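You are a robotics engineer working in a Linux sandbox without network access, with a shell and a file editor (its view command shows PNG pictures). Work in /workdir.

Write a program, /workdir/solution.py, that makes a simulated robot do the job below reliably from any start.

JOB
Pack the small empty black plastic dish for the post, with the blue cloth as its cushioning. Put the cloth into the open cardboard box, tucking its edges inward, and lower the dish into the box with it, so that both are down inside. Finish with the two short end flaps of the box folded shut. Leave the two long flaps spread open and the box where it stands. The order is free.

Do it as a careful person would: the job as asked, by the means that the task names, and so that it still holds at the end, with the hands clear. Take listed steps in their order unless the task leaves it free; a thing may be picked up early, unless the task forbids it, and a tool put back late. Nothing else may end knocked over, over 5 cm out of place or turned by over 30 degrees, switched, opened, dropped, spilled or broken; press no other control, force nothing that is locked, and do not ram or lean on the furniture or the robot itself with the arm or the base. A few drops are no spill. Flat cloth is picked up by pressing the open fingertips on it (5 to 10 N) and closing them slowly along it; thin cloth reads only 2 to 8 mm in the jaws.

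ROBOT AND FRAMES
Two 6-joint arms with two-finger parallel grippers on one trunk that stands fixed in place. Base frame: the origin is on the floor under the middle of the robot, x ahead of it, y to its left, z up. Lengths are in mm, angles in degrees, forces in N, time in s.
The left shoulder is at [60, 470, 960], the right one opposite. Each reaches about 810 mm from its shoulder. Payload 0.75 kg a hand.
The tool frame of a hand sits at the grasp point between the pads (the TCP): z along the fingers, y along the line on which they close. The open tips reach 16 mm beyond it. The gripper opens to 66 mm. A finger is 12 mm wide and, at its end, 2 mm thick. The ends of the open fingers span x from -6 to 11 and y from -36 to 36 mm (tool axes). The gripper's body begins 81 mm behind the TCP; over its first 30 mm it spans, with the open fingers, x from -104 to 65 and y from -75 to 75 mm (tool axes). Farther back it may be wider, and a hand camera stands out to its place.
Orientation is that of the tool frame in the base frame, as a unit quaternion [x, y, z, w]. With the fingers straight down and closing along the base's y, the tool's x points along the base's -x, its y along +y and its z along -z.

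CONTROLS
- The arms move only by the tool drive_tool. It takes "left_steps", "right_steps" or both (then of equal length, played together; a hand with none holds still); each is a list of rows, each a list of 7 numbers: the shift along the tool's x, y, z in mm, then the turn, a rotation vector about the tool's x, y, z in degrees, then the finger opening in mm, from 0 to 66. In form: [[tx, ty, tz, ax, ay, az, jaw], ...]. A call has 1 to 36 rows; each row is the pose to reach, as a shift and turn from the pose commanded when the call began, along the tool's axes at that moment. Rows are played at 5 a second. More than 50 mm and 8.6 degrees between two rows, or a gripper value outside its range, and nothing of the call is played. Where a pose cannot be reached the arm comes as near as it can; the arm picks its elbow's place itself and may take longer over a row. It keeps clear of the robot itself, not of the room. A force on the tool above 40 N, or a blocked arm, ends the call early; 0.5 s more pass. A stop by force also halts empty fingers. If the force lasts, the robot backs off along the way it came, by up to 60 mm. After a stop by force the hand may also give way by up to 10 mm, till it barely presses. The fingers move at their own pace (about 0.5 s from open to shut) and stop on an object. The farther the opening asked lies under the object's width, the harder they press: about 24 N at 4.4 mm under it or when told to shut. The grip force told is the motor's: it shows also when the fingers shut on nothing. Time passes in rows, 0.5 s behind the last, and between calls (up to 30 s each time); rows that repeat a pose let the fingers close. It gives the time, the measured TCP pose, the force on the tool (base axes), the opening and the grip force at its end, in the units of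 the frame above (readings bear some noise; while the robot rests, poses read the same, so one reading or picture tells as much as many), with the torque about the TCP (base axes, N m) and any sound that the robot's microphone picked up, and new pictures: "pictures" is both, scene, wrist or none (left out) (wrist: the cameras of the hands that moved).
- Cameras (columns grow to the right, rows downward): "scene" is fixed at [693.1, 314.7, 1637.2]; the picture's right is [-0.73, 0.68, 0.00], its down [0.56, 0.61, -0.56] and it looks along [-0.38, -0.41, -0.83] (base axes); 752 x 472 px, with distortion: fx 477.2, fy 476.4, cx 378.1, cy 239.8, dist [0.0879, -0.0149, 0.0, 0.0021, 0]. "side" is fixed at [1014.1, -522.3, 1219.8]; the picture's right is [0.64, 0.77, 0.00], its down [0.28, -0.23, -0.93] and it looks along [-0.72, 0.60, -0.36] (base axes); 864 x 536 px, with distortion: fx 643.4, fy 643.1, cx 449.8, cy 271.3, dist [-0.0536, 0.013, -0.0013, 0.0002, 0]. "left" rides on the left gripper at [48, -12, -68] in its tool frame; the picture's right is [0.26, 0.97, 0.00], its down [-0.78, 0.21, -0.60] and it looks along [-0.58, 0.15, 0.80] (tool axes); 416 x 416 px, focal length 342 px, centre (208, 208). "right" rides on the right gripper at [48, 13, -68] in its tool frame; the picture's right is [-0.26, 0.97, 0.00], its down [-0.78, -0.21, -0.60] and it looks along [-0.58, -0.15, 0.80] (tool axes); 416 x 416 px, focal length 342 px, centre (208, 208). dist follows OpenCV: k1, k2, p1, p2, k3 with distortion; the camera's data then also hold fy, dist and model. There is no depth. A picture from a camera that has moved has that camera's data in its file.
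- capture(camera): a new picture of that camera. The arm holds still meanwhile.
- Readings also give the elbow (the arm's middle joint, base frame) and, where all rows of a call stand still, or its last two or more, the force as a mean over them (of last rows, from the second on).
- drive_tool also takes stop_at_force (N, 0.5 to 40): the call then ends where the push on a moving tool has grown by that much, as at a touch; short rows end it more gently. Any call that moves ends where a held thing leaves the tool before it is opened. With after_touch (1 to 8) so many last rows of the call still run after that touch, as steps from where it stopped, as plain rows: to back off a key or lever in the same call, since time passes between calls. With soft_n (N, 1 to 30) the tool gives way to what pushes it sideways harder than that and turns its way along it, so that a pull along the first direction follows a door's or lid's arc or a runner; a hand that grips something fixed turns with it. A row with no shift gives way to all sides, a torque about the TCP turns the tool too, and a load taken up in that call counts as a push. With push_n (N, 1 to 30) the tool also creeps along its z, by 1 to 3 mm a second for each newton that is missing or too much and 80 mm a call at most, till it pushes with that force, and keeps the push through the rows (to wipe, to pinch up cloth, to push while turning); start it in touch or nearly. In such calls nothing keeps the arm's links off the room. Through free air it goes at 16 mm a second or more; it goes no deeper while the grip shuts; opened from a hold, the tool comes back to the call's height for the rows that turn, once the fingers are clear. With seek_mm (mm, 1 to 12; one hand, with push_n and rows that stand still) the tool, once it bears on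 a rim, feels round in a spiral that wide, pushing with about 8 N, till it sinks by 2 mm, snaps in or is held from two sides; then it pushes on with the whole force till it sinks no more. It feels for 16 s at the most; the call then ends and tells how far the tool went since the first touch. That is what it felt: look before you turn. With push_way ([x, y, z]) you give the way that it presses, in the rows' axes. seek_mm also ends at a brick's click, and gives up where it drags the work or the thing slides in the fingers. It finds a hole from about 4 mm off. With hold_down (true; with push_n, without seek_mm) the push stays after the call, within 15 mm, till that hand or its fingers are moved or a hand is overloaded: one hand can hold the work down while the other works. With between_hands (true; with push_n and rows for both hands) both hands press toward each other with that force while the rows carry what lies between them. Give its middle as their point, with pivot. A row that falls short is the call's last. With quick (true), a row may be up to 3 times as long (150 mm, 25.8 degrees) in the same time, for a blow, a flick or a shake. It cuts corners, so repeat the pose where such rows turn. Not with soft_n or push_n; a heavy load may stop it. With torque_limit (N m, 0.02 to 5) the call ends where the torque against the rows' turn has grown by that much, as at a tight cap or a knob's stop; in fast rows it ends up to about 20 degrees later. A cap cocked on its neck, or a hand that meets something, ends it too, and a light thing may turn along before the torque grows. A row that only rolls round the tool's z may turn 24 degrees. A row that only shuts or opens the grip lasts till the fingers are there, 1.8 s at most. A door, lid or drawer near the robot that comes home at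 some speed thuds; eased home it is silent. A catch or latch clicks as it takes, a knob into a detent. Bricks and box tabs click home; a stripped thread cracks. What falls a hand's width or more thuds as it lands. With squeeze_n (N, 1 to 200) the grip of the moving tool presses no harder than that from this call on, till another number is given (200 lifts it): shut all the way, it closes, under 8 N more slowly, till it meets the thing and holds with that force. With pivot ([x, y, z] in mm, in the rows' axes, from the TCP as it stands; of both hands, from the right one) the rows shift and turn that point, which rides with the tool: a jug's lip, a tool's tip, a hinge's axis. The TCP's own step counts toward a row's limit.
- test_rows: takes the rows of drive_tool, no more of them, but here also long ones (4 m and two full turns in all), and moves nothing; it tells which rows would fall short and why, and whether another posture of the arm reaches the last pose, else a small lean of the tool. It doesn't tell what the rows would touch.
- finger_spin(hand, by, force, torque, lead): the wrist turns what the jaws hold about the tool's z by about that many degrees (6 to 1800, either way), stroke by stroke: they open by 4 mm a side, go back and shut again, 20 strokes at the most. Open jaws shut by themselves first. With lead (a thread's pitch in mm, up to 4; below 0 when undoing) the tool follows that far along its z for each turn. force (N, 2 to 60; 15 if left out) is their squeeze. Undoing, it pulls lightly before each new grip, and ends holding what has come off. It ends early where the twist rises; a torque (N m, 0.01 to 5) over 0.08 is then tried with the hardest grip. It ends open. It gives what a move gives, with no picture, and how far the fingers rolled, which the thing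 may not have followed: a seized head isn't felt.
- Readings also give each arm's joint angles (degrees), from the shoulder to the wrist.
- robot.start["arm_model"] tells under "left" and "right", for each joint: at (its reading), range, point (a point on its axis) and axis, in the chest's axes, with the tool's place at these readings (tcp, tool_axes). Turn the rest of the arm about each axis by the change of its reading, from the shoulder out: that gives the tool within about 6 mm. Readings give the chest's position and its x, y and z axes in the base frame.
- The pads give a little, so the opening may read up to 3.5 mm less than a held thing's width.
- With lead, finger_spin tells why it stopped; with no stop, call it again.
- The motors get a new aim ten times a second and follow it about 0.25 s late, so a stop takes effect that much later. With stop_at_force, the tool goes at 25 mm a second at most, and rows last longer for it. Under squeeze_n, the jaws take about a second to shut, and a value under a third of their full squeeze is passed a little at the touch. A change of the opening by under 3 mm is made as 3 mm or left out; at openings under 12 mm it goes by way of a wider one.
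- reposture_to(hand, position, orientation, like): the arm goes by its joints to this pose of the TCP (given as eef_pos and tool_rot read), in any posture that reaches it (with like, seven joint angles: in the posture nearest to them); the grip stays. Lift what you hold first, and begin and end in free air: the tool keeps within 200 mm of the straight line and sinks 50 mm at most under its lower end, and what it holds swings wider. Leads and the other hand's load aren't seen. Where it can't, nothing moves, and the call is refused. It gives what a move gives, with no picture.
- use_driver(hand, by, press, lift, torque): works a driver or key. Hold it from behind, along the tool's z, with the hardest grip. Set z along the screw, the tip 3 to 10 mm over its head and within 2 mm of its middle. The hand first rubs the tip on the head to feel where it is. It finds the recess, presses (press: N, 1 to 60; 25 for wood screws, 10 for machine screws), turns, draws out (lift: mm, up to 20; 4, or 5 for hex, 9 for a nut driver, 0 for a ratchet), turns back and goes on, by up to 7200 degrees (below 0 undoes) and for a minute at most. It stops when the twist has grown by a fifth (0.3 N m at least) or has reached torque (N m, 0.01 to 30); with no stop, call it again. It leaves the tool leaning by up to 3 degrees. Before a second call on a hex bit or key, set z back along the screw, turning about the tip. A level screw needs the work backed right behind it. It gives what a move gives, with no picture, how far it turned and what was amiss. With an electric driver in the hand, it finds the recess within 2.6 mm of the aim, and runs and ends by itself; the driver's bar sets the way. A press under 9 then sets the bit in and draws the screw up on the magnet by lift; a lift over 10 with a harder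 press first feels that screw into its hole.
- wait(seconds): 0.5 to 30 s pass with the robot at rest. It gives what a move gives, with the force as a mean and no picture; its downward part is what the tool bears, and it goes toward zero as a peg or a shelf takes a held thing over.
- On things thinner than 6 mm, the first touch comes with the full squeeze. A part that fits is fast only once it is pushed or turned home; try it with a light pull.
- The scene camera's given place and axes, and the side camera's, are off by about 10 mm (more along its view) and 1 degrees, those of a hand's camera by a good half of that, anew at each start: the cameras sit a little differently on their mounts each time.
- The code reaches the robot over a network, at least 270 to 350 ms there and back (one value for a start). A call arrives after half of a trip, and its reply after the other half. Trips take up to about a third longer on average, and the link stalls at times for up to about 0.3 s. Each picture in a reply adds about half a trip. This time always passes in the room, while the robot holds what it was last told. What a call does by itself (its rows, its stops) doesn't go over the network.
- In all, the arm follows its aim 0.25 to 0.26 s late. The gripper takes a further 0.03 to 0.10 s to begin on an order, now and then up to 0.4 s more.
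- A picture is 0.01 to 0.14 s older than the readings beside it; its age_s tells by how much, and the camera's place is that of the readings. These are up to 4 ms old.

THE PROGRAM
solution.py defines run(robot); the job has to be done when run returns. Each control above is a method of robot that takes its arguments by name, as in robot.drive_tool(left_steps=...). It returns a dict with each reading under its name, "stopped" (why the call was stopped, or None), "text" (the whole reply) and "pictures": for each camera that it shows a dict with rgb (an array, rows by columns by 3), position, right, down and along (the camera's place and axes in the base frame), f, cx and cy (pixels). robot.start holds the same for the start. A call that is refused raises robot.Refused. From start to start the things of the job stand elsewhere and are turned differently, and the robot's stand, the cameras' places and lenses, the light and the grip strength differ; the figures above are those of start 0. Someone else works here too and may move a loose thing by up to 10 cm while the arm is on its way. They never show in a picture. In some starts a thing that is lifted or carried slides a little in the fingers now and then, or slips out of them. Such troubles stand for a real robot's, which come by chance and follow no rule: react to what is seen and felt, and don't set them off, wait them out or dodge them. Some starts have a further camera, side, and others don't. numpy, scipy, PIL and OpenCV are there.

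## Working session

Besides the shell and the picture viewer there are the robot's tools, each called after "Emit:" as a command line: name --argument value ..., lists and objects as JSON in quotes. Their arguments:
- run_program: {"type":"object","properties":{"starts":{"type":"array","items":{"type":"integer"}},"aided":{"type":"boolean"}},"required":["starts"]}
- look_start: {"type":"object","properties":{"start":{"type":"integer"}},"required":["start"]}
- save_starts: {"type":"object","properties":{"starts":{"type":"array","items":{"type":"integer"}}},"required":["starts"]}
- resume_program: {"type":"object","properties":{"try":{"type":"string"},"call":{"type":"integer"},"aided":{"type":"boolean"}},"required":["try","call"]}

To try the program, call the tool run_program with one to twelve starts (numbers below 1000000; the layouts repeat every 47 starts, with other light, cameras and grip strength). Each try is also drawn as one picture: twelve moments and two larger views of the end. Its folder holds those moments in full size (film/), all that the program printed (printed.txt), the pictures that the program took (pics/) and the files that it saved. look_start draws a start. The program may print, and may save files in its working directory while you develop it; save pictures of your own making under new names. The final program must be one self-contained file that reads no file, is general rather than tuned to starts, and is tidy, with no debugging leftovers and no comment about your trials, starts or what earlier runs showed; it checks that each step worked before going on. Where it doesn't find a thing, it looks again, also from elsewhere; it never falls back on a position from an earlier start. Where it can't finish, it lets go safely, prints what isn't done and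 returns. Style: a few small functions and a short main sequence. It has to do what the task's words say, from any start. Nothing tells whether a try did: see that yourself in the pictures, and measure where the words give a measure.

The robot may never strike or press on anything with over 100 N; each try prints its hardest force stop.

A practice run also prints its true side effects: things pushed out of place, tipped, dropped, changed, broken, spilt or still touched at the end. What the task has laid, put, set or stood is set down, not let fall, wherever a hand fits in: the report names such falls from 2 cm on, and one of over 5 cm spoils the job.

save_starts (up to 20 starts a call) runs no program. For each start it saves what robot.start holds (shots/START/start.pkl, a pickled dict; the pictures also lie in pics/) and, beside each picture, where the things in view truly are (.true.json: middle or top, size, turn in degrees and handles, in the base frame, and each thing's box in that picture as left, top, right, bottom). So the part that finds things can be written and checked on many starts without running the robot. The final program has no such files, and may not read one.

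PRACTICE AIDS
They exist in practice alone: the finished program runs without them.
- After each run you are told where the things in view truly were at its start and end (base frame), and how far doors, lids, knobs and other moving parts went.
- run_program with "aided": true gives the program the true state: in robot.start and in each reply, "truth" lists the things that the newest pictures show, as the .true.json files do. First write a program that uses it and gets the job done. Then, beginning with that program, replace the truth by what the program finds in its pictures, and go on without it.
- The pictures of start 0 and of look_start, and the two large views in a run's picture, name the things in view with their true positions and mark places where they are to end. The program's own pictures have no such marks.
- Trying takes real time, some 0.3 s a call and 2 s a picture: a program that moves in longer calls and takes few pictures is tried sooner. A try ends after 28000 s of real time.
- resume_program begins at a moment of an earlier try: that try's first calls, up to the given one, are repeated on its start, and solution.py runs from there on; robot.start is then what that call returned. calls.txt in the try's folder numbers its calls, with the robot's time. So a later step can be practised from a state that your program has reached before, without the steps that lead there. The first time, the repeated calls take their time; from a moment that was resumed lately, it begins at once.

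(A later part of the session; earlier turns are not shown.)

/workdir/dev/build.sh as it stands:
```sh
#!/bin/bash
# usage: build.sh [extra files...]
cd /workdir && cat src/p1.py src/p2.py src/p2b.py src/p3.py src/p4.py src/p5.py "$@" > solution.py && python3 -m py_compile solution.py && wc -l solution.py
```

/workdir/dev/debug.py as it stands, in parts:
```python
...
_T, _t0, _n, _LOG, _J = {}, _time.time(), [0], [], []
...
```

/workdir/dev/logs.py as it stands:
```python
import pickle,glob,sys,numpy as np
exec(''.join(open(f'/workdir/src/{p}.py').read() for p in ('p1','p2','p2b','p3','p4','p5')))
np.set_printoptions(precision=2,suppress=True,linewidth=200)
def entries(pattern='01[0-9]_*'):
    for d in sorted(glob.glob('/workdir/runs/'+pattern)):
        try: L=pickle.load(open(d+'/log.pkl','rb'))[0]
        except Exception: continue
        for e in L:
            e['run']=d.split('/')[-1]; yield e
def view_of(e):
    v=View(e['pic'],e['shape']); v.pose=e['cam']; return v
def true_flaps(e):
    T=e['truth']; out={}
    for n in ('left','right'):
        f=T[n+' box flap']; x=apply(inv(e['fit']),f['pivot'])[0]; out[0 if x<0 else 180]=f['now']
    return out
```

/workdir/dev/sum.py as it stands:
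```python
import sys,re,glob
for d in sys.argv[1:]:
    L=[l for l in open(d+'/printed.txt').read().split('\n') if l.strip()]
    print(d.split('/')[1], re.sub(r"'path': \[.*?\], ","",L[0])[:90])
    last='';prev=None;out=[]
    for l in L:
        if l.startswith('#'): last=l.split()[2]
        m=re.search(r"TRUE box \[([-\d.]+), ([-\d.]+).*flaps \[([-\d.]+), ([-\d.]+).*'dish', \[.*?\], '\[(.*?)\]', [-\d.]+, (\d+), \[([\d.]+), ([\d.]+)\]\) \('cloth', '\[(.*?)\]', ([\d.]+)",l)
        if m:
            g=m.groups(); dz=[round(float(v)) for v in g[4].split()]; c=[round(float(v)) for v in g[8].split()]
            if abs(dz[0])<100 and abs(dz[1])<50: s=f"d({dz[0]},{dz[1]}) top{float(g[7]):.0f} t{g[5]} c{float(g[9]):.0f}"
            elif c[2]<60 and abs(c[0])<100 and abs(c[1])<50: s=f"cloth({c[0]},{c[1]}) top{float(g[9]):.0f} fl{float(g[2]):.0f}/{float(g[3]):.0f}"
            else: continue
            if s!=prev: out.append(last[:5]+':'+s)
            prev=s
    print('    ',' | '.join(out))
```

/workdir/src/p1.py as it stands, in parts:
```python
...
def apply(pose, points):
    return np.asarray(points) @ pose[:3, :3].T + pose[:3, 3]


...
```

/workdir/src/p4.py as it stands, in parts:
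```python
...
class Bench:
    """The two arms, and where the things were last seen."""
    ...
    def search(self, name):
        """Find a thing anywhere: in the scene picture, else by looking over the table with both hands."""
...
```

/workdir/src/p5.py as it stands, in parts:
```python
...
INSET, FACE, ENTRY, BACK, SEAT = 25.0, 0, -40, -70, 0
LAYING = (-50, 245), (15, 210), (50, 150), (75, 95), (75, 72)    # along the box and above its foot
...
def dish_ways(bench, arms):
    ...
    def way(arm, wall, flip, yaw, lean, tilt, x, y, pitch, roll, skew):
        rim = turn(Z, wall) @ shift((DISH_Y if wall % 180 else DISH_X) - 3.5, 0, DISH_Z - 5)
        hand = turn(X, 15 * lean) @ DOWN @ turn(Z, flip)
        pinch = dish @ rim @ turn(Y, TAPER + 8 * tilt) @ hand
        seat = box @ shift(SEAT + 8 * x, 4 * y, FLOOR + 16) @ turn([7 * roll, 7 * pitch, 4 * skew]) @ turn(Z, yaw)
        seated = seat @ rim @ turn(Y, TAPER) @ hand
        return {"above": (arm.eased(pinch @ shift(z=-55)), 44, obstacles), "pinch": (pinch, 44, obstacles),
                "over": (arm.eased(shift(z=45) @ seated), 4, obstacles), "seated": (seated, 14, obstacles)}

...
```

```bash
cd /workdir && python3 dev/sum.py runs/012_* | cut -c1-330; grep -n "path" dev/x2.py | head
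```

```text
012_start1 {'dir': 0, 'x0': -40, 'at': 105, 'ridge': 0, 'face': 0}
     move<:d(-10,-4) top805 t0 c772 | trave:d(-9,-2) top805 t0 c772 | trave:d(-8,-4) top805 t0 c772
012_start10 {'dir': 90, 'x0': -75, 'at': 85, 'ridge': 90, 'face': 0}
     move<:cloth(-9,-14) top847 fl-30/-30 | grip<:cloth(-8,-12) top848 fl-30/-30 | move<:cloth(-8,-12) top851 fl-30/-30 | move<:d(-7,-13) top853 t13 c813 | move<:d(-6,-9) top853 t23 c809 | press:d(-6,-13) top848 t23 c809 | move<:d(-6,-11) top855 t18 c812 | trave:d(-6,-7) top849 t13 c811 | trave:d(-5,-6) top849 t12 c811
012_start11 {'dir': 0, 'x0': -40, 'at': 105, 'ridge': 0, 'face': 0}
     move<:cloth(14,8) top847 fl-37/-30 | grip<:cloth(14,8) top852 fl-37/-30 | move<:cloth(14,8) top855 fl-37/-30 | move<:d(-6,-8) top830 t2 c852 | press:d(-6,-7) top821 t2 c852 | move<:d(-7,-7) top827 t1 c852 | trave:d(-8,-7) top827 t1 c847
012_start12 {'dir': 0, 'x0': -40, 'at': 105, 'ridge': 0, 'face': 180}
     move<:d(-4,7) top805 t0 c774 | press:d(-6,7) top805 t0 c774 | trave:d(-1,6) top805 t0 c774
012_start13 {'dir': 0, 'x0': -40, 'at': 85, 'ridge': 90, 'face': 0}
     move<:cloth(41,7) top885 fl-30/-80 | grip<:cloth(38,8) top884 fl-30/-80 | move<:cloth(37,5) top856 fl-30/-80 | move<:d(28,2) top867 t24 c824 | press:d(29,2) top857 t22 c821 | move<:d(27,3) top863 t22 c823 | trave:d(14,-1) top857 t19 c822
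012_start14 {'dir': 0, 'x0': -40, 'at': 85, 'ridge': 90, 'face': 180}
     move<:d(-8,0) top805 t0 c768 | press:d(-8,-1) top805 t0 c768 | move<:d(-8,0) top805 t0 c768 | trave:d(-2,1) top805 t0 c768 | trave:d(4,2) top805 t0 c768
012_start15 {'dir': 90, 'x0': -75, 'at': 85, 'ridge': 90, 'face': 180}
     move<:cloth(11,-21) top841 fl-30/-30 | grip<:cloth(10,-20) top841 fl-30/-30 | move<:cloth(11,-15) top851 fl-30/-30 | move<:d(3,-3) top865 t18 c821 | move<:d(5,-4) top851 t10 c809 | press:d(6,-1) top843 t10 c805 | move<:d(6,2) top863 t18 c818 | trave:d(10,6) top864 t20 c820 | trave:d(22,13) top861 t21 c822
012_start16 {'dir': 90, 'x0': -75, 'at': 85, 'ridge': 90, 'face': 0}
     move<:cloth(-1,18) top833 fl-30/-30 | grip<:cloth(-1,15) top835 fl-30/-30 | move<:cloth(-1,13) top840 fl-30/-30 | move<:d(16,-9) top858 t21 c821 | move<:d(16,-6) top852 t10 c820 | press:d(16,-8) top838 t9 c814 | move<:d(17,-10) top855 t18 c820 | trave:d(16,-12) top856 t21 c820 | trave:d(29,-12) top858 t21 c820
012_start3 {'dir': 0, 'x0': -40, 'at': 105, 'ridge': 0, 'face': 180}
     move<:cloth(-32,2) top835 fl-30/-30 | grip<:cloth(-32,1) top835 fl-30/-30 | move<:cloth(-32,0) top838 fl-30/-30 | press:cloth(-31,-1) top835 fl-30/-30 | move<:cloth(-32,-1) top835 fl-30/-30 | trave:cloth(-29,-2) top836 fl-30/90 | trave:cloth(-28,-2) top837 fl90/90
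012_start6 {'dir': 0, 'x0': -40, 'at': 85, 'ridge': 90, 'face': 0}
     move<:cloth(46,-1) top840 fl-30/-30 | grip<:cloth(46,-1) top842 fl-30/-30 | move<:cloth(45,-2) top850 fl-30/-30 | move<:d(-8,-12) top849 t21 c841 | press:d(-8,-11) top833 t13 c836 | move<:d(-10,-10) top844 t18 c840 | trave:d(-11,-9) top844 t18 c840 | trave:d(-36,-11) top834 t15 c843
012_start8 {'dir': 0, 'x0': -40, 'at': 85, 'ridge': 90, 'face': 180}
     move<:cloth(-40,-2) top842 fl-30/-30 | move<:cloth(-39,-3) top853 fl-30/-30 | move<:d(26,-7) top839 t15 c846 | press:d(24,-7) top825 t9 c846 | move<:d(27,-4) top838 t15 c846 | trave:d(37,-6) top839 t15 c845 | trave:d(38,-8) top839 t15 c844
012_start9 {'dir': 90, 'x0': -75, 'at': 85, 'ridge': 90, 'face': 180}
     move<:cloth(-6,16) top854 fl-30/-30 | grip<:cloth(-6,15) top853 fl-30/-30 | move<:cloth(-3,12) top851 fl-30/-30 | move<:d(18,-11) top861 t23 c817 | move<:d(16,-8) top844 t12 c808 | press:d(17,-10) top839 t13 c805 | move<:d(15,-12) top856 t22 c815 | trave:d(14,-11) top856 t23 c815 | trave:d(33,-11) top864 t23 c816
19:            laid = box @ turn(Z, end + V['dir']) @ shift(V['path'][-1][0], 0, V['path'][-1][1]) @ turn([15 * tilt, 15 * pitch, 0]) @ turn(Z, V['face'] + V['ridge'] + flip) @ DOWN
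34:    if V['dir'] == 0: arm.move(at(x0, 0, g), at(x0, 60, g), at(x0, -60, g), at(x0, 0, g), at(V['path'][0][0], 0, hang + V['path'][0][1]), step=25)
35:    arm.move(*[at(x, 0, z if z > 40 else hang + z) for x, z in V['path']], step=20)
63:LONG = dict(dir=0, x0=-40, path=[(-100, 5), (-50, -25), (40, 185), (88, 125), (80, 72)])
64:CROSS = dict(dir=90, x0=-75, path=[(-70, 330), (-30, 260), (30, 170), (32, 75)])
```

```bash
cd /workdir && sed -i 's/seat = box @ shift(SEAT + 8 \* x, 4 \* y, FLOOR + 16)/seat = box @ shift(SEAT + 8 * x, 4 * y, FLOOR + 24)/' src/p5.py && cat > dev/v3.py <<'E'

_SNAP = ("release",)
STARTS = [0, 2, 5, 7, 9, 10, 13, 4, 16, 21, 43, 26]
LONG = (-45, 245), (10, 220), (55, 180), (85, 135), (82, 72)
VARS = [dict(FACE=0, ENTRY=-30, BACK=-75, LAYING=LONG, TAIL=0), dict(FACE=0, ENTRY=-30, BACK=-75, LAYING=LONG, INSET=16, TAIL=12), dict(FACE=90, ENTRY=-30, BACK=-75, TAIL=0)]
def _variant(n):
    V = VARS[STARTS.index(n) % len(VARS)]; globals().update(V)
    print("start", n, "variant", STARTS.index(n) % len(VARS))
def fold_flaps(bench): pass
def cloth_in_box(bench, _n=[0]): _n[0] += 1; return float(_n[0] > 1)
_B = []
_bi = Bench.__init__
def _bi2(s, r): _bi(s, r); _B.append(s)
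Bench.__init__ = _bi2
_pl0 = plan
def plan(ways, n):
    global SEAT
    r = _pl0(ways, n)
    if "laid" in r[1]: SEAT = -TAIL * np.sign(apply(inv(_B[0].places["box"]), r[1]["laid"][:3, 3])[0])
    return r
_lc = lay_cloth
def lay_cloth(bench): bench.search("box"); _lc(bench)
E
dev/build.sh dev/key.py dev/v3.py dev/debug.py
```

```text
1018 solution.py
```

Emit:
run_program --starts '[0,2,5,7,9,10,13,4,16,21,43,26]' --aided true

```text
start 0: the program ran to its end; ended at 164 s after 64 calls; force stops 0; side effects: none; picture: runs/015_start0/film.png
truly, at the start (base frame, mm): wiping cloth middle [573.0, -179.0, 764.0], its own corners [[558.0, 12.0, 764.0], [388.0, -185.0, 765.0], [585.0, -360.0, 764.0], [755.0, -163.0, 765.0]], 100% lying open; box top [343.0, -61.0, 767.0], turned 40.0 degrees; small plastic tub middle [513.0, 127.0, 780.0], turned -59.0 degrees; left box flap middle [254.0, -136.0, 870.0], turned to -30.0 degrees (shut 90.0, open -12.0); right box flap middle [432.0, 13.0, 870.0], turned to -30.0 degrees (shut 90.0, open -12.0); rear box flap middle [290.0, 1.0, 854.0], turned to -80.0 degrees (shut 90.0, open -12.0); front box flap middle [396.0, -124.0, 854.0], turned to -80.0 degrees (shut 90.0, open -12.0); open cardboard box middle [343.0, -61.0, 804.0], turned 40.0 degrees
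truly, at the end (base frame, mm): wiping cloth middle [341.0, -54.0, 785.0], its own corners [[318.0, -96.0, 770.0], [419.0, -42.0, 771.0], [413.0, 8.0, 770.0], [306.0, -160.0, 770.0]], 26% lying open; box top [343.0, -61.0, 767.0], turned 40.0 degrees; small plastic tub middle [356.0, -37.0, 824.0], turned 130.0 degrees; left box flap middle [254.0, -136.0, 870.0], turned to -30.1 degrees (shut 90.0, open -12.0); right box flap middle [432.0, 13.0, 870.0], turned to -30.1 degrees (shut 90.0, open -12.0); front box flap middle [396.0, -124.0, 854.0], turned to -80.0 degrees (shut 90.0, open -12.0)
truly, parts that move: left box flap turns from 90 (shut) to -12 (open) degrees: -30 at the start, -30.1 to -30 on the way, -30.1 at the end; right box flap turns from 90 (shut) to -12 (open) degrees: -30 at the start, -30.1 to -30 on the way, -30.1 at the end; rear box flap turns from 90 (shut) to -12 (open) degrees: -80 at the start, -80 to -80 on the way, -80 at the end; front box flap turns from 90 (shut) to -12 (open) degrees: -80 at the start, -80 to -80 on the way, -80 at the end

start 2: the program ran to its end; ended at 196 s after 80 calls; force stops 1, the hardest at 40 N; side effects: none; picture: runs/015_start2/film.png
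truly, at the start (base frame, mm): wiping cloth middle [608.0, -144.0, 764.0], its own corners [[593.0, 47.0, 764.0], [424.0, -150.0, 765.0], [620.0, -324.0, 764.0], [790.0, -128.0, 765.0]], 100% lying open; box top [401.0, -8.0, 767.0], turned -127.0 degrees; small plastic tub middle [540.0, 141.0, 780.0], turned 73.0 degrees; left box flap middle [471.0, 85.0, 870.0], turned to -30.0 degrees (shut 90.0, open -12.0); right box flap middle [331.0, -100.0, 870.0], turned to -30.0 degrees (shut 90.0, open -12.0); front box flap middle [336.0, 42.0, 854.0], turned to -80.0 degrees (shut 90.0, open -12.0); open cardboard box middle [401.0, -8.0, 804.0], turned -127.0 degrees; rear box flap middle [466.0, -57.0, 854.0], turned to -80.0 degrees (shut 90.0, open -12.0)
truly, at the end (base frame, mm): wiping cloth middle [396.0, -21.0, 785.0], its own corners [[370.0, 38.0, 808.0], [351.0, -99.0, 778.0], [374.0, -115.0, 772.0], [492.0, 41.0, 784.0]], 29% lying open; small plastic tub middle [399.0, 11.0, 811.0], turned 143.0 degrees; left box flap middle [468.0, 82.0, 870.0], turned to -30.2 degrees (shut 90.0, open -12.0); right box flap middle [329.0, -103.0, 870.0], turned to -30.1 degrees (shut 90.0, open -12.0); front box flap middle [333.0, 39.0, 854.0], turned to -80.0 degrees (shut 90.0, open -12.0)
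truly, parts that move: left box flap turns from 90 (shut) to -12 (open) degrees: -30 at the start, -30.2 to -30 on the way, -30.2 at the end; right box flap turns from 90 (shut) to -12 (open) degrees: -30 at the start, -30.1 to -30 on the way, -30.1 at the end; front box flap turns from 90 (shut) to -12 (open) degrees: -80 at the start, -80 to -80 on the way, -80 at the end; rear box flap turns from 90 (shut) to -12 (open) degrees: -80 at the start, -80 to -80 on the way, -80 at the end

start 5: the program ran to its end; ended at 111 s after 45 calls; force stops 0; side effects: none; picture: runs/015_start5/film.png
truly, at the start (base frame, mm): wiping cloth middle [573.0, -179.0, 764.0], its own corners [[558.0, 12.0, 764.0], [388.0, -186.0, 765.0], [585.0, -360.0, 764.0], [755.0, -163.0, 765.0]], 100% lying open; box top [367.0, -60.0, 767.0], turned 35.0 degrees; small plastic tub middle [548.0, 111.0, 780.0], turned 171.0 degrees; left box flap middle [272.0, -126.0, 870.0], turned to -30.0 degrees (shut 90.0, open -12.0); right box flap middle [462.0, 6.0, 870.0], turned to -30.0 degrees (shut 90.0, open -12.0); front box flap middle [414.0, -127.0, 854.0], turned to -80.0 degrees (shut 90.0, open -12.0); rear box flap middle [320.0, 7.0, 854.0], turned to -80.0 degrees (shut 90.0, open -12.0); open cardboard box middle [367.0, -60.0, 804.0], turned 35.0 degrees
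truly, at the end (base frame, mm): wiping cloth middle [382.0, -69.0, 786.0], its own corners [[377.0, -96.0, 770.0], [425.0, 30.0, 776.0], [428.0, -36.0, 771.0], [270.0, -85.0, 771.0]], 25% lying open; small plastic tub middle [362.0, -65.0, 820.0], turned 126.0 degrees; left box flap middle [272.0, -126.0, 870.0], turned to -30.1 degrees (shut 90.0, open -12.0); right box flap middle [462.0, 6.0, 870.0], turned to -30.1 degrees (shut 90.0, open -12.0); front box flap middle [414.0, -127.0, 854.0], turned to -80.0 degrees (shut 90.0, open -12.0)
truly, parts that move: left box flap turns from 90 (shut) to -12 (open) degrees: -30 at the start, -30.1 to -30 on the way, -30.1 at the end; right box flap turns from 90 (shut) to -12 (open) degrees: -30 at the start, -30.1 to -30 on the way, -30.1 at the end; front box flap turns from 90 (shut) to -12 (open) degrees: -80 at the start, -80 to -80 on the way, -80 at the end; rear box flap turns from 90 (shut) to -12 (open) degrees: -80 at the start, -80 to -80 on the way, -80 at the end

start 7: the program ran to its end; ended at 177 s after 68 calls; force stops 0; side effects: none; picture: runs/015_start7/film.png
truly, at the start (base frame, mm): wiping cloth middle [573.0, -179.0, 764.0], its own corners [[558.0, 12.0, 764.0], [388.0, -186.0, 765.0], [585.0, -360.0, 764.0], [755.0, -163.0, 765.0]], 100% lying open; box top [389.0, -35.0, 767.0], turned -135.0 degrees; small plastic tub middle [499.0, 139.0, 780.0], turned -23.0 degrees; left box flap middle [471.0, 47.0, 870.0], turned to -30.0 degrees (shut 90.0, open -12.0); right box flap middle [307.0, -117.0, 870.0], turned to -30.0 degrees (shut 90.0, open -12.0); front box flap middle [331.0, 23.0, 854.0], turned to -80.0 degrees (shut 90.0, open -12.0); rear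 box flap middle [447.0, -93.0, 854.0], turned to -80.0 degrees (shut 90.0, open -12.0); open cardboard box middle [389.0, -35.0, 804.0], turned -135.0 degrees
truly, at the end (base frame, mm): wiping cloth middle [348.0, -49.0, 793.0], its own corners [[435.0, 32.0, 770.0], [403.0, 34.0, 770.0], [282.0, -73.0, 771.0], [356.0, -130.0, 773.0]], 25% lying open; small plastic tub middle [384.0, -33.0, 806.0], turned -40.0 degrees; left box flap middle [465.0, 52.0, 867.0], turned to -39.4 degrees (shut 90.0, open -12.0); right box flap middle [299.0, -112.0, 871.0], turned to -25.8 degrees (shut 90.0, open -12.0); rear box flap middle [438.0, -91.0, 854.0], turned to -80.0 degrees (shut 90.0, open -12.0); front box flap middle [323.0, 26.0, 854.0], turned to -80.0 degrees (shut 90.0, open -12.0)
truly, parts that move: left box flap turns from 90 (shut) to -12 (open) degrees: -30 at the start, -39.4 to -30 on the way, -39.4 at the end; right box flap turns from 90 (shut) to -12 (open) degrees: -30 at the start, -30.1 to -25.7 on the way, -25.8 at the end; front box flap turns from 90 (shut) to -12 (open) degrees: -80 at the start, -80 to -80 on the way, -80 at the end; rear box flap turns from 90 (shut) to -12 (open) degrees: -80 at the start, -80 to -80 on the way, -80 at the end

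start 9: the program ran to its end; ended at 121 s after 46 calls; force stops 0; side effects: none; picture: runs/015_start9/film.png
truly, at the start (base frame, mm): wiping cloth middle [608.0, -214.0, 764.0], its own corners [[593.0, -24.0, 764.0], [424.0, -221.0, 765.0], [620.0, -395.0, 764.0], [790.0, -198.0, 765.0]], 100% lying open; box top [394.0, -64.0, 767.0], turned 16.0 degrees; small plastic tub middle [623.0, 91.0, 780.0], turned -105.0 degrees; left box flap middle [283.0, -97.0, 870.0], turned to -30.0 degrees (shut 90.0, open -12.0); right box flap middle [505.0, -32.0, 870.0], turned to -30.0 degrees (shut 90.0, open -12.0); rear box flap middle [371.0, 14.0, 854.0], turned to -80.0 degrees (shut 90.0, open -12.0); front box flap middle [417.0, -143.0, 854.0], turned to -80.0 degrees (shut 90.0, open -12.0); open cardboard box middle [394.0, -64.0, 804.0], turned 16.0 degrees
truly, at the end (base frame, mm): wiping cloth middle [414.0, -60.0, 787.0], its own corners [[388.0, -89.0, 770.0], [466.0, -41.0, 777.0], [485.0, -38.0, 810.0], [315.0, -53.0, 769.0]], 29% lying open; small plastic tub middle [387.0, -57.0, 809.0], turned -73.0 degrees; left box flap middle [281.0, -97.0, 869.0], turned to -34.1 degrees (shut 90.0, open -12.0); right box flap middle [505.0, -32.0, 870.0], turned to -30.1 degrees (shut 90.0, open -12.0); front box flap middle [417.0, -143.0, 854.0], turned to -80.0 degrees (shut 90.0, open -12.0)
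truly, parts that move: left box flap turns from 90 (shut) to -12 (open) degrees: -30 at the start, -34.1 to -30 on the way, -34.1 at the end; right box flap turns from 90 (shut) to -12 (open) degrees: -30 at the start, -30.1 to -30 on the way, -30.1 at the end; rear box flap turns from 90 (shut) to -12 (open) degrees: -80 at the start, -80 to -80 on the way, -80 at the end; front box flap turns from 90 (shut) to -12 (open) degrees: -80 at the start, -80 to -80 on the way, -80 at the end

start 10: the program ran to its end; ended at 143 s after 48 calls; force stops 0; side effects: none; picture: runs/015_start10/film.png
truly, at the start (base frame, mm): wiping cloth middle [573.0, -179.0, 764.0], its own corners [[558.0, 12.0, 764.0], [388.0, -186.0, 765.0], [585.0, -360.0, 764.0], [755.0, -163.0, 765.0]], 100% lying open; box top [379.0, 3.0, 767.0], turned 45.0 degrees; small plastic tub middle [542.0, 115.0, 780.0], turned -103.0 degrees; left box flap middle [296.0, -78.0, 870.0], turned to -30.0 degrees (shut 90.0, open -12.0); right box flap middle [462.0, 84.0, 870.0], turned to -30.0 degrees (shut 90.0, open -12.0); front box flap middle [436.0, -56.0, 854.0], turned to -80.0 degrees (shut 90.0, open -12.0); rear box flap middle [322.0, 61.0, 854.0], turned to -80.0 degrees (shut 90.0, open -12.0); open cardboard box middle [379.0, 3.0, 804.0], turned 45.0 degrees
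truly, at the end (base frame, mm): wiping cloth middle [344.0, -22.0, 794.0], its own corners [[384.0, -74.0, 770.0], [391.0, -68.0, 778.0], [395.0, 14.0, 772.0], [410.0, 1.0, 770.0]], 20% lying open; small plastic tub middle [404.0, 17.0, 805.0], turned 129.0 degrees; left box flap middle [300.0, -79.0, 870.0], turned to -30.1 degrees (shut 90.0, open -12.0); right box flap middle [472.0, 75.0, 870.0], turned to -30.1 degrees (shut 90.0, open -12.0); rear box flap middle [331.0, 59.0, 854.0], turned to -80.0 degrees (shut 90.0, open -12.0); front box flap middle [440.0, -63.0, 854.0], turned to -80.0 degrees (shut 90.0, open -12.0)
truly, parts that move: left box flap turns from 90 (shut) to -12 (open) degrees: -30 at the start, -30.1 to -30 on the way, -30.1 at the end; right box flap turns from 90 (shut) to -12 (open) degrees: -30 at the start, -30.1 to -30 on the way, -30.1 at the end; front box flap turns from 90 (shut) to -12 (open) degrees: -80 at the start, -80 to -80 on the way, -80 at the end; rear box flap turns from 90 (shut) to -12 (open) degrees: -80 at the start, -80 to -80 on the way, -80 at the end

start 13: the program ran to its end; ended at 112 s after 45 calls; force stops 0; side effects: none; picture: runs/015_start13/film.png
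truly, at the start (base frame, mm): wiping cloth middle [608.0, -214.0, 764.0], its own corners [[593.0, -24.0, 764.0], [424.0, -221.0, 765.0], [620.0, -395.0, 764.0], [790.0, -198.0, 765.0]], 100% lying open; box top [419.0, -31.0, 767.0], turned -152.0 degrees; small plastic tub middle [595.0, 116.0, 780.0], turned 133.0 degrees; left box flap middle [521.0, 23.0, 870.0], turned to -30.0 degrees (shut 90.0, open -12.0); right box flap middle [316.0, -85.0, 870.0], turned to -30.0 degrees (shut 90.0, open -12.0); front box flap middle [380.0, 41.0, 854.0], turned to -80.0 degrees (shut 90.0, open -12.0); rear box flap middle [457.0, -103.0, 854.0], turned to -80.0 degrees (shut 90.0, open -12.0); open cardboard box middle [419.0, -31.0, 804.0], turned -152.0 degrees
truly, at the end (base frame, mm): wiping cloth middle [428.0, -23.0, 785.0], its own corners [[488.0, 47.0, 775.0], [470.0, 42.0, 770.0], [378.0, -42.0, 769.0], [348.0, -100.0, 771.0]], 27% lying open; small plastic tub middle [410.0, -49.0, 818.0], turned 124.0 degrees; left box flap middle [521.0, 23.0, 870.0], turned to -30.1 degrees (shut 90.0, open -12.0); right box flap middle [316.0, -86.0, 870.0], turned to -30.2 degrees (shut 90.0, open -12.0); rear box flap middle [457.0, -104.0, 854.0], turned to -80.0 degrees (shut 90.0, open -12.0)
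truly, parts that move: left box flap turns from 90 (shut) to -12 (open) degrees: -30 at the start, -30.1 to -30 on the way, -30.1 at the end; right box flap turns from 90 (shut) to -12 (open) degrees: -30 at the start, -30.2 to -30 on the way, -30.2 at the end; front box flap turns from 90 (shut) to -12 (open) degrees: -80 at the start, -80 to -80 on the way, -80 at the end; rear box flap turns from 90 (shut) to -12 (open) degrees: -80 at the start, -80 to -80 on the way, -80 at the end

start 4: the program ran to its end; ended at 115 s after 46 calls; force stops 0; side effects: none; picture: runs/015_start4/film.png
truly, at the start (base frame, mm): wiping cloth middle [573.0, -250.0, 764.0], its own corners [[558.0, -59.0, 764.0], [388.0, -256.0, 765.0], [585.0, -430.0, 764.0], [755.0, -234.0, 765.0]], 100% lying open; box top [386.0, -85.0, 767.0], turned -161.0 degrees; small plastic tub middle [542.0, 96.0, 780.0], turned -29.0 degrees; left box flap middle [495.0, -47.0, 870.0], turned to -30.0 degrees (shut 90.0, open -12.0); right box flap middle [277.0, -123.0, 870.0], turned to -30.0 degrees (shut 90.0, open -12.0); front box flap middle [359.0, -8.0, 854.0], turned to -80.0 degrees (shut 90.0, open -12.0); rear box flap middle [413.0, -162.0, 854.0], turned to -80.0 degrees (shut 90.0, open -12.0); open cardboard box middle [386.0, -85.0, 804.0], turned -161.0 degrees
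truly, at the end (base frame, mm): wiping cloth middle [376.0, -83.0, 785.0], its own corners [[302.0, -141.0, 770.0], [473.0, -110.0, 770.0], [468.0, -58.0, 772.0], [339.0, -68.0, 770.0]], 28% lying open; small plastic tub middle [361.0, -83.0, 818.0], turned -73.0 degrees; left box flap middle [495.0, -47.0, 870.0], turned to -30.1 degrees (shut 90.0, open -12.0); right box flap middle [277.0, -123.0, 870.0], turned to -30.1 degrees (shut 90.0, open -12.0); rear box flap middle [413.0, -162.0, 854.0], turned to -80.0 degrees (shut 90.0, open -12.0)
truly, parts that move: left box flap turns from 90 (shut) to -12 (open) degrees: -30 at the start, -30.1 to -30 on the way, -30.1 at the end; right box flap turns from 90 (shut) to -12 (open) degrees: -30 at the start, -30.1 to -30 on the way, -30.1 at the end; front box flap turns from 90 (shut) to -12 (open) degrees: -80 at the start, -80 to -80 on the way, -80 at the end; rear box flap turns from 90 (shut) to -12 (open) degrees: -80 at the start, -80 to -80 on the way, -80 at the end

start 16: the program ran to its end; ended at 126 s after 46 calls; force stops 0; side effects: none; picture: runs/015_start16/film.png
truly, at the start (base frame, mm): wiping cloth middle [573.0, -179.0, 764.0], its own corners [[558.0, 12.0, 764.0], [388.0, -186.0, 765.0], [585.0, -360.0, 764.0], [755.0, -163.0, 765.0]], 100% lying open; box top [422.0, -12.0, 767.0], turned 44.0 degrees; small plastic tub middle [614.0, 69.0, 780.0], turned 47.0 degrees; left box flap middle [339.0, -92.0, 870.0], turned to -30.0 degrees (shut 90.0, open -12.0); right box flap middle [505.0, 68.0, 870.0], turned to -30.0 degrees (shut 90.0, open -12.0); rear box flap middle [365.0, 47.0, 854.0], turned to -80.0 degrees (shut 90.0, open -12.0); front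 box flap middle [479.0, -71.0, 854.0], turned to -80.0 degrees (shut 90.0, open -12.0); open cardboard box middle [422.0, -12.0, 804.0], turned 44.0 degrees
truly, at the end (base frame, mm): wiping cloth middle [398.0, -19.0, 786.0], its own corners [[478.0, 70.0, 778.0], [425.0, -48.0, 794.0], [434.0, -70.0, 770.0], [437.0, 83.0, 771.0]], 26% lying open; box top [421.0, -9.0, 767.0], turned 46.0 degrees; small plastic tub middle [427.0, 12.0, 815.0], turned -47.0 degrees; left box flap middle [340.0, -92.0, 870.0], turned to -30.1 degrees (shut 90.0, open -12.0); right box flap middle [502.0, 75.0, 870.0], turned to -30.7 degrees (shut 90.0, open -12.0); rear box flap middle [362.0, 49.0, 854.0], turned to -80.0 degrees (shut 90.0, open -12.0)
truly, parts that move: left box flap turns from 90 (shut) to -12 (open) degrees: -30 at the start, -30.1 to -30 on the way, -30.1 at the end; right box flap turns from 90 (shut) to -12 (open) degrees: -30 at the start, -30.7 to -30 on the way, -30.7 at the end; rear box flap turns from 90 (shut) to -12 (open) degrees: -80 at the start, -80 to -80 on the way, -80 at the end; front box flap turns from 90 (shut) to -12 (open) degrees: -80 at the start, -80 to -80 on the way, -80 at the end

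start 21: the program ran to its end; ended at 156 s after 61 calls; force stops 0; side effects: none; picture: runs/015_start21/film.png
truly, at the start (base frame, mm): wiping cloth middle [573.0, -250.0, 764.0], its own corners [[558.0, -59.0, 764.0], [388.0, -256.0, 765.0], [585.0, -430.0, 764.0], [755.0, -234.0, 765.0]], 100% lying open; small plastic tub middle [524.0, 35.0, 780.0], turned 84.0 degrees; left box flap middle [301.0, -248.0, 870.0], turned to -30.0 degrees (shut 90.0, open -12.0); right box flap middle [361.0, -24.0, 870.0], turned to -30.0 degrees (shut 90.0, open -12.0); rear box flap middle [252.0, -115.0, 854.0], turned to -80.0 degrees (shut 90.0, open -12.0); front box flap middle [410.0, -157.0, 854.0], turned to -80.0 degrees (shut 90.0, open -12.0); open cardboard box middle [331.0, -136.0, 804.0], turned 75.0 degrees
truly, at the end (base frame, mm): wiping cloth middle [327.0, -127.0, 787.0], its own corners [[293.0, -173.0, 770.0], [325.0, -67.0, 770.0], [322.0, -34.0, 772.0], [270.0, -196.0, 770.0]], 25% lying open; small plastic tub middle [309.0, -134.0, 814.0], turned -10.0 degrees; left box flap middle [301.0, -244.0, 870.0], turned to -30.1 degrees (shut 90.0, open -12.0); right box flap middle [343.0, -16.0, 870.0], turned to -30.1 degrees (shut 90.0, open -12.0); front box flap middle [402.0, -145.0, 854.0], turned to -80.0 degrees (shut 90.0, open -12.0); rear box flap middle [241.0, -115.0, 854.0], turned to -80.0 degrees (shut 90.0, open -12.0); open cardboard box middle [322.0, -130.0, 804.0], turned 80.0 degrees
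truly, parts that move: left box flap turns from 90 (shut) to -12 (open) degrees: -30 at the start, -30.1 to -30 on the way, -30.1 at the end; right box flap turns from 90 (shut) to -12 (open) degrees: -30 at the start, -30.1 to -30 on the way, -30.1 at the end; rear box flap turns from 90 (shut) to -12 (open) degrees: -80 at the start, -80 to -80 on the way, -80 at the end; front box flap turns from 90 (shut) to -12 (open) degrees: -80 at the start, -80 to -80 on the way, -80 at the end

start 43: the program ran to its end; ended at 123 s after 45 calls; force stops 0; side effects: none; picture: runs/015_start43/film.png
truly, at the start (base frame, mm): wiping cloth middle [644.0, -179.0, 764.0], its own corners [[629.0, 12.0, 764.0], [459.0, -185.0, 765.0], [656.0, -360.0, 764.0], [826.0, -163.0, 765.0]], 100% lying open; box top [471.0, -41.0, 767.0], turned 45.0 degrees; small plastic tub middle [562.0, 145.0, 780.0], turned -135.0 degrees; left box flap middle [388.0, -122.0, 870.0], turned to -30.0 degrees (shut 90.0, open -12.0); right box flap middle [553.0, 40.0, 870.0], turned to -30.0 degrees (shut 90.0, open -12.0); rear box flap middle [413.0, 17.0, 854.0], turned to -80.0 degrees (shut 90.0, open -12.0); front box flap middle [528.0, -99.0, 854.0], turned to -80.0 degrees (shut 90.0, open -12.0); open cardboard box middle [471.0, -41.0, 804.0], turned 45.0 degrees
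truly, at the end (base frame, mm): wiping cloth middle [468.0, -51.0, 785.0], its own corners [[466.0, 27.0, 774.0], [394.0, -118.0, 785.0], [424.0, -134.0, 770.0], [530.0, -56.0, 769.0]], 28% lying open; small plastic tub middle [463.0, -35.0, 814.0], turned 135.0 degrees; left box flap middle [373.0, -138.0, 853.0], turned to -75.0 degrees (shut 90.0, open -12.0); right box flap middle [546.0, 33.0, 870.0], turned to -30.5 degrees (shut 90.0, open -12.0); front box flap middle [521.0, -107.0, 854.0], turned to -80.0 degrees (shut 90.0, open -12.0)
truly, parts that move: left box flap turns from 90 (shut) to -12 (open) degrees: -30 at the start, -75 to -30 on the way, -75 at the end; right box flap turns from 90 (shut) to -12 (open) degrees: -30 at the start, -30.5 to -30 on the way, -30.5 at the end; rear box flap turns from 90 (shut) to -12 (open) degrees: -80 at the start, -80 to -80 on the way, -80 at the end; front box flap turns from 90 (shut) to -12 (open) degrees: -80 at the start, -80 to -80 on the way, -80 at the end

start 26: the program ran to its end; ended at 114 s after 46 calls; force stops 0; side effects: none; picture: runs/015_start26/film.png
truly, at the start (base frame, mm): wiping cloth middle [608.0, -214.0, 764.0], its own corners [[593.0, -24.0, 764.0], [424.0, -221.0, 765.0], [620.0, -395.0, 764.0], [790.0, -198.0, 765.0]], 100% lying open; box top [374.0, -111.0, 767.0], turned -150.0 degrees; small plastic tub middle [561.0, 58.0, 780.0], turned -39.0 degrees; left box flap middle [474.0, -53.0, 870.0], turned to -30.0 degrees (shut 90.0, open -12.0); right box flap middle [274.0, -169.0, 870.0], turned to -30.0 degrees (shut 90.0, open -12.0); rear box flap middle [415.0, -182.0, 854.0], turned to -80.0 degrees (shut 90.0, open -12.0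); front box flap middle [333.0, -40.0, 854.0], turned to -80.0 degrees (shut 90.0, open -12.0); open cardboard box middle [374.0, -111.0, 804.0], turned -150.0 degrees
truly, at the end (base frame, mm): wiping cloth middle [384.0, -104.0, 784.0], its own corners [[378.0, -113.0, 770.0], [432.0, -17.0, 773.0], [415.0, -27.0, 778.0], [332.0, -186.0, 770.0]], 28% lying open; small plastic tub middle [370.0, -101.0, 816.0], turned -60.0 degrees; left box flap middle [474.0, -53.0, 870.0], turned to -30.1 degrees (shut 90.0, open -12.0); right box flap middle [274.0, -169.0, 870.0], turned to -30.1 degrees (shut 90.0, open -12.0); rear box flap middle [415.0, -182.0, 854.0], turned to -80.0 degrees (shut 90.0, open -12.0); open cardboard box middle [374.0, -111.0, 804.0], turned -150.0 degrees; front box flap middle [333.0, -40.0, 854.0], turned to -80.0 degrees (shut 90.0, open -12.0)
truly, parts that move: left box flap turns from 90 (shut) to -12 (open) degrees: -30 at the start, -30.1 to -30 on the way, -30.1 at the end; right box flap turns from 90 (shut) to -12 (open) degrees: -30 at the start, -30.1 to -30 on the way, -30.1 at the end; rear box flap turns from 90 (shut) to -12 (open) degrees: -80 at the start, -80 to -80 on the way, -80 at the end; front box flap turns from 90 (shut) to -12 (open) degrees: -80 at the start, -80 to -80 on the way, -80 at the end
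```

```bash
cd /workdir && python3 dev/tl.py runs/015_* | cut -c1-130 | awk '/^015/{printf "\n%s", $0; next} {printf " |%s", $0}' | sed 's/    / /g; s/ f-30\/-30//g; s/b(0,0,0)//g; s/release/r/g; s/015_start[0-9]* //'; cd dev; python3 beds.py '015_*'
```

```text
start 0 variant 0 | #18r:r  c831 | #20r:r  c834 | !!Trouble: the dish is no longer under the hand  | #57l:r  d(24,7) top848 t8 c809 | #59l:r  d(25,10) top846 t4 c809
start 10 variant 2 | #18r:r b(0,0,-1) c845 | #20r:r b(0,0,-1) c850 | #41l:r b(7,-5,-3) d(25,2) top845 t19 c849 | #43l:r b(7,-5,-3) d(26,2) top844 t19 c849
start 13 variant 0 | #17r:r  c837 | #38l:r  d(21,12) top861 t25 c825 | #40l:r  d(16,12) top865 t27 c825
start 16 variant 2 | #18r:r  c825 | #20r:r  c826 | #39l:r b(-1,3,2) f-30/-31 d(19,10) top851 t13 c823
start 2 variant 1 | #17r:r b(-2,-3,0) c841 | #19r:r b(-2,-3,0) c842 | !!Trouble: the dish is no longer under the hand  | !!#51 l travel<lower_dish t=125/465 at=[383. -42. 952.] err=[ 188.9  165.2 -115.3] F=[-30.  15.   1.] jaw=1.7/32.8 STOP stoppe | !!Trouble: stopped in row 3 (left hand): the force on the tool passed its limit at 40 N (the readings are from after the stop) | #73l:r b(-2,-3,0) d(-18,-13) top834 t3 c840 | #75l:r b(-2,-3,0) d(-18,-13) top834 t3 c841
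start 21 variant 0 | #18r:r  c842 | #20r:r  c843 | !!Trouble: the dish is no longer under the hand  | #54l:r b(-9,6,5) d(-6,12) top844 t18 c843
start 26 variant 2 | #18r:r  c850 | #20r:r  c856 | #39l:r  d(-2,-11) top847 t10 c844
start 4 variant 1 | #18r:r  c830 | #20r:r  c821 | #39l:r  d(23,-10) top853 t13 c816 | #41l:r  d(23,-10) top853 t13 c817
start 43 variant 1 | #17r:r b(-7,-7,0) f-75/-30 c831 | #19r:r b(-7,-7,0) f-75/-30 c833 | #38l:r b(-7,-7,0) f-75/-30 d(8,10) top844 t10 c837
start 5 variant 2 | #17r:r  c840 | #19r:r  c851 | #38l:r  d(-7,-1) top853 t11 c838
start 7 variant 0 | #17r:r b(-4,3,1) f-30/-26 | #19r:r b(-4,3,1) f-30/-26 c901 | #25r:look_at b(-5,4,1) f-30/-26 c890 | #29r:look_at b(-5,4,1) f-30/-26 c884 | !!Trouble: the dish is no longer under the hand  | #61l:r b(-9,3,0) f-39/-26 d(-2,4) top836 t13 c880
start 9 variant 1 | #18r:r  c844 | #20r:r  c859 | #39l:r  f-32/-30 d(-4,9) top842 t15 c855 | #41l:r  f-34/-30 d(-5,9) top843 t15 c855
```

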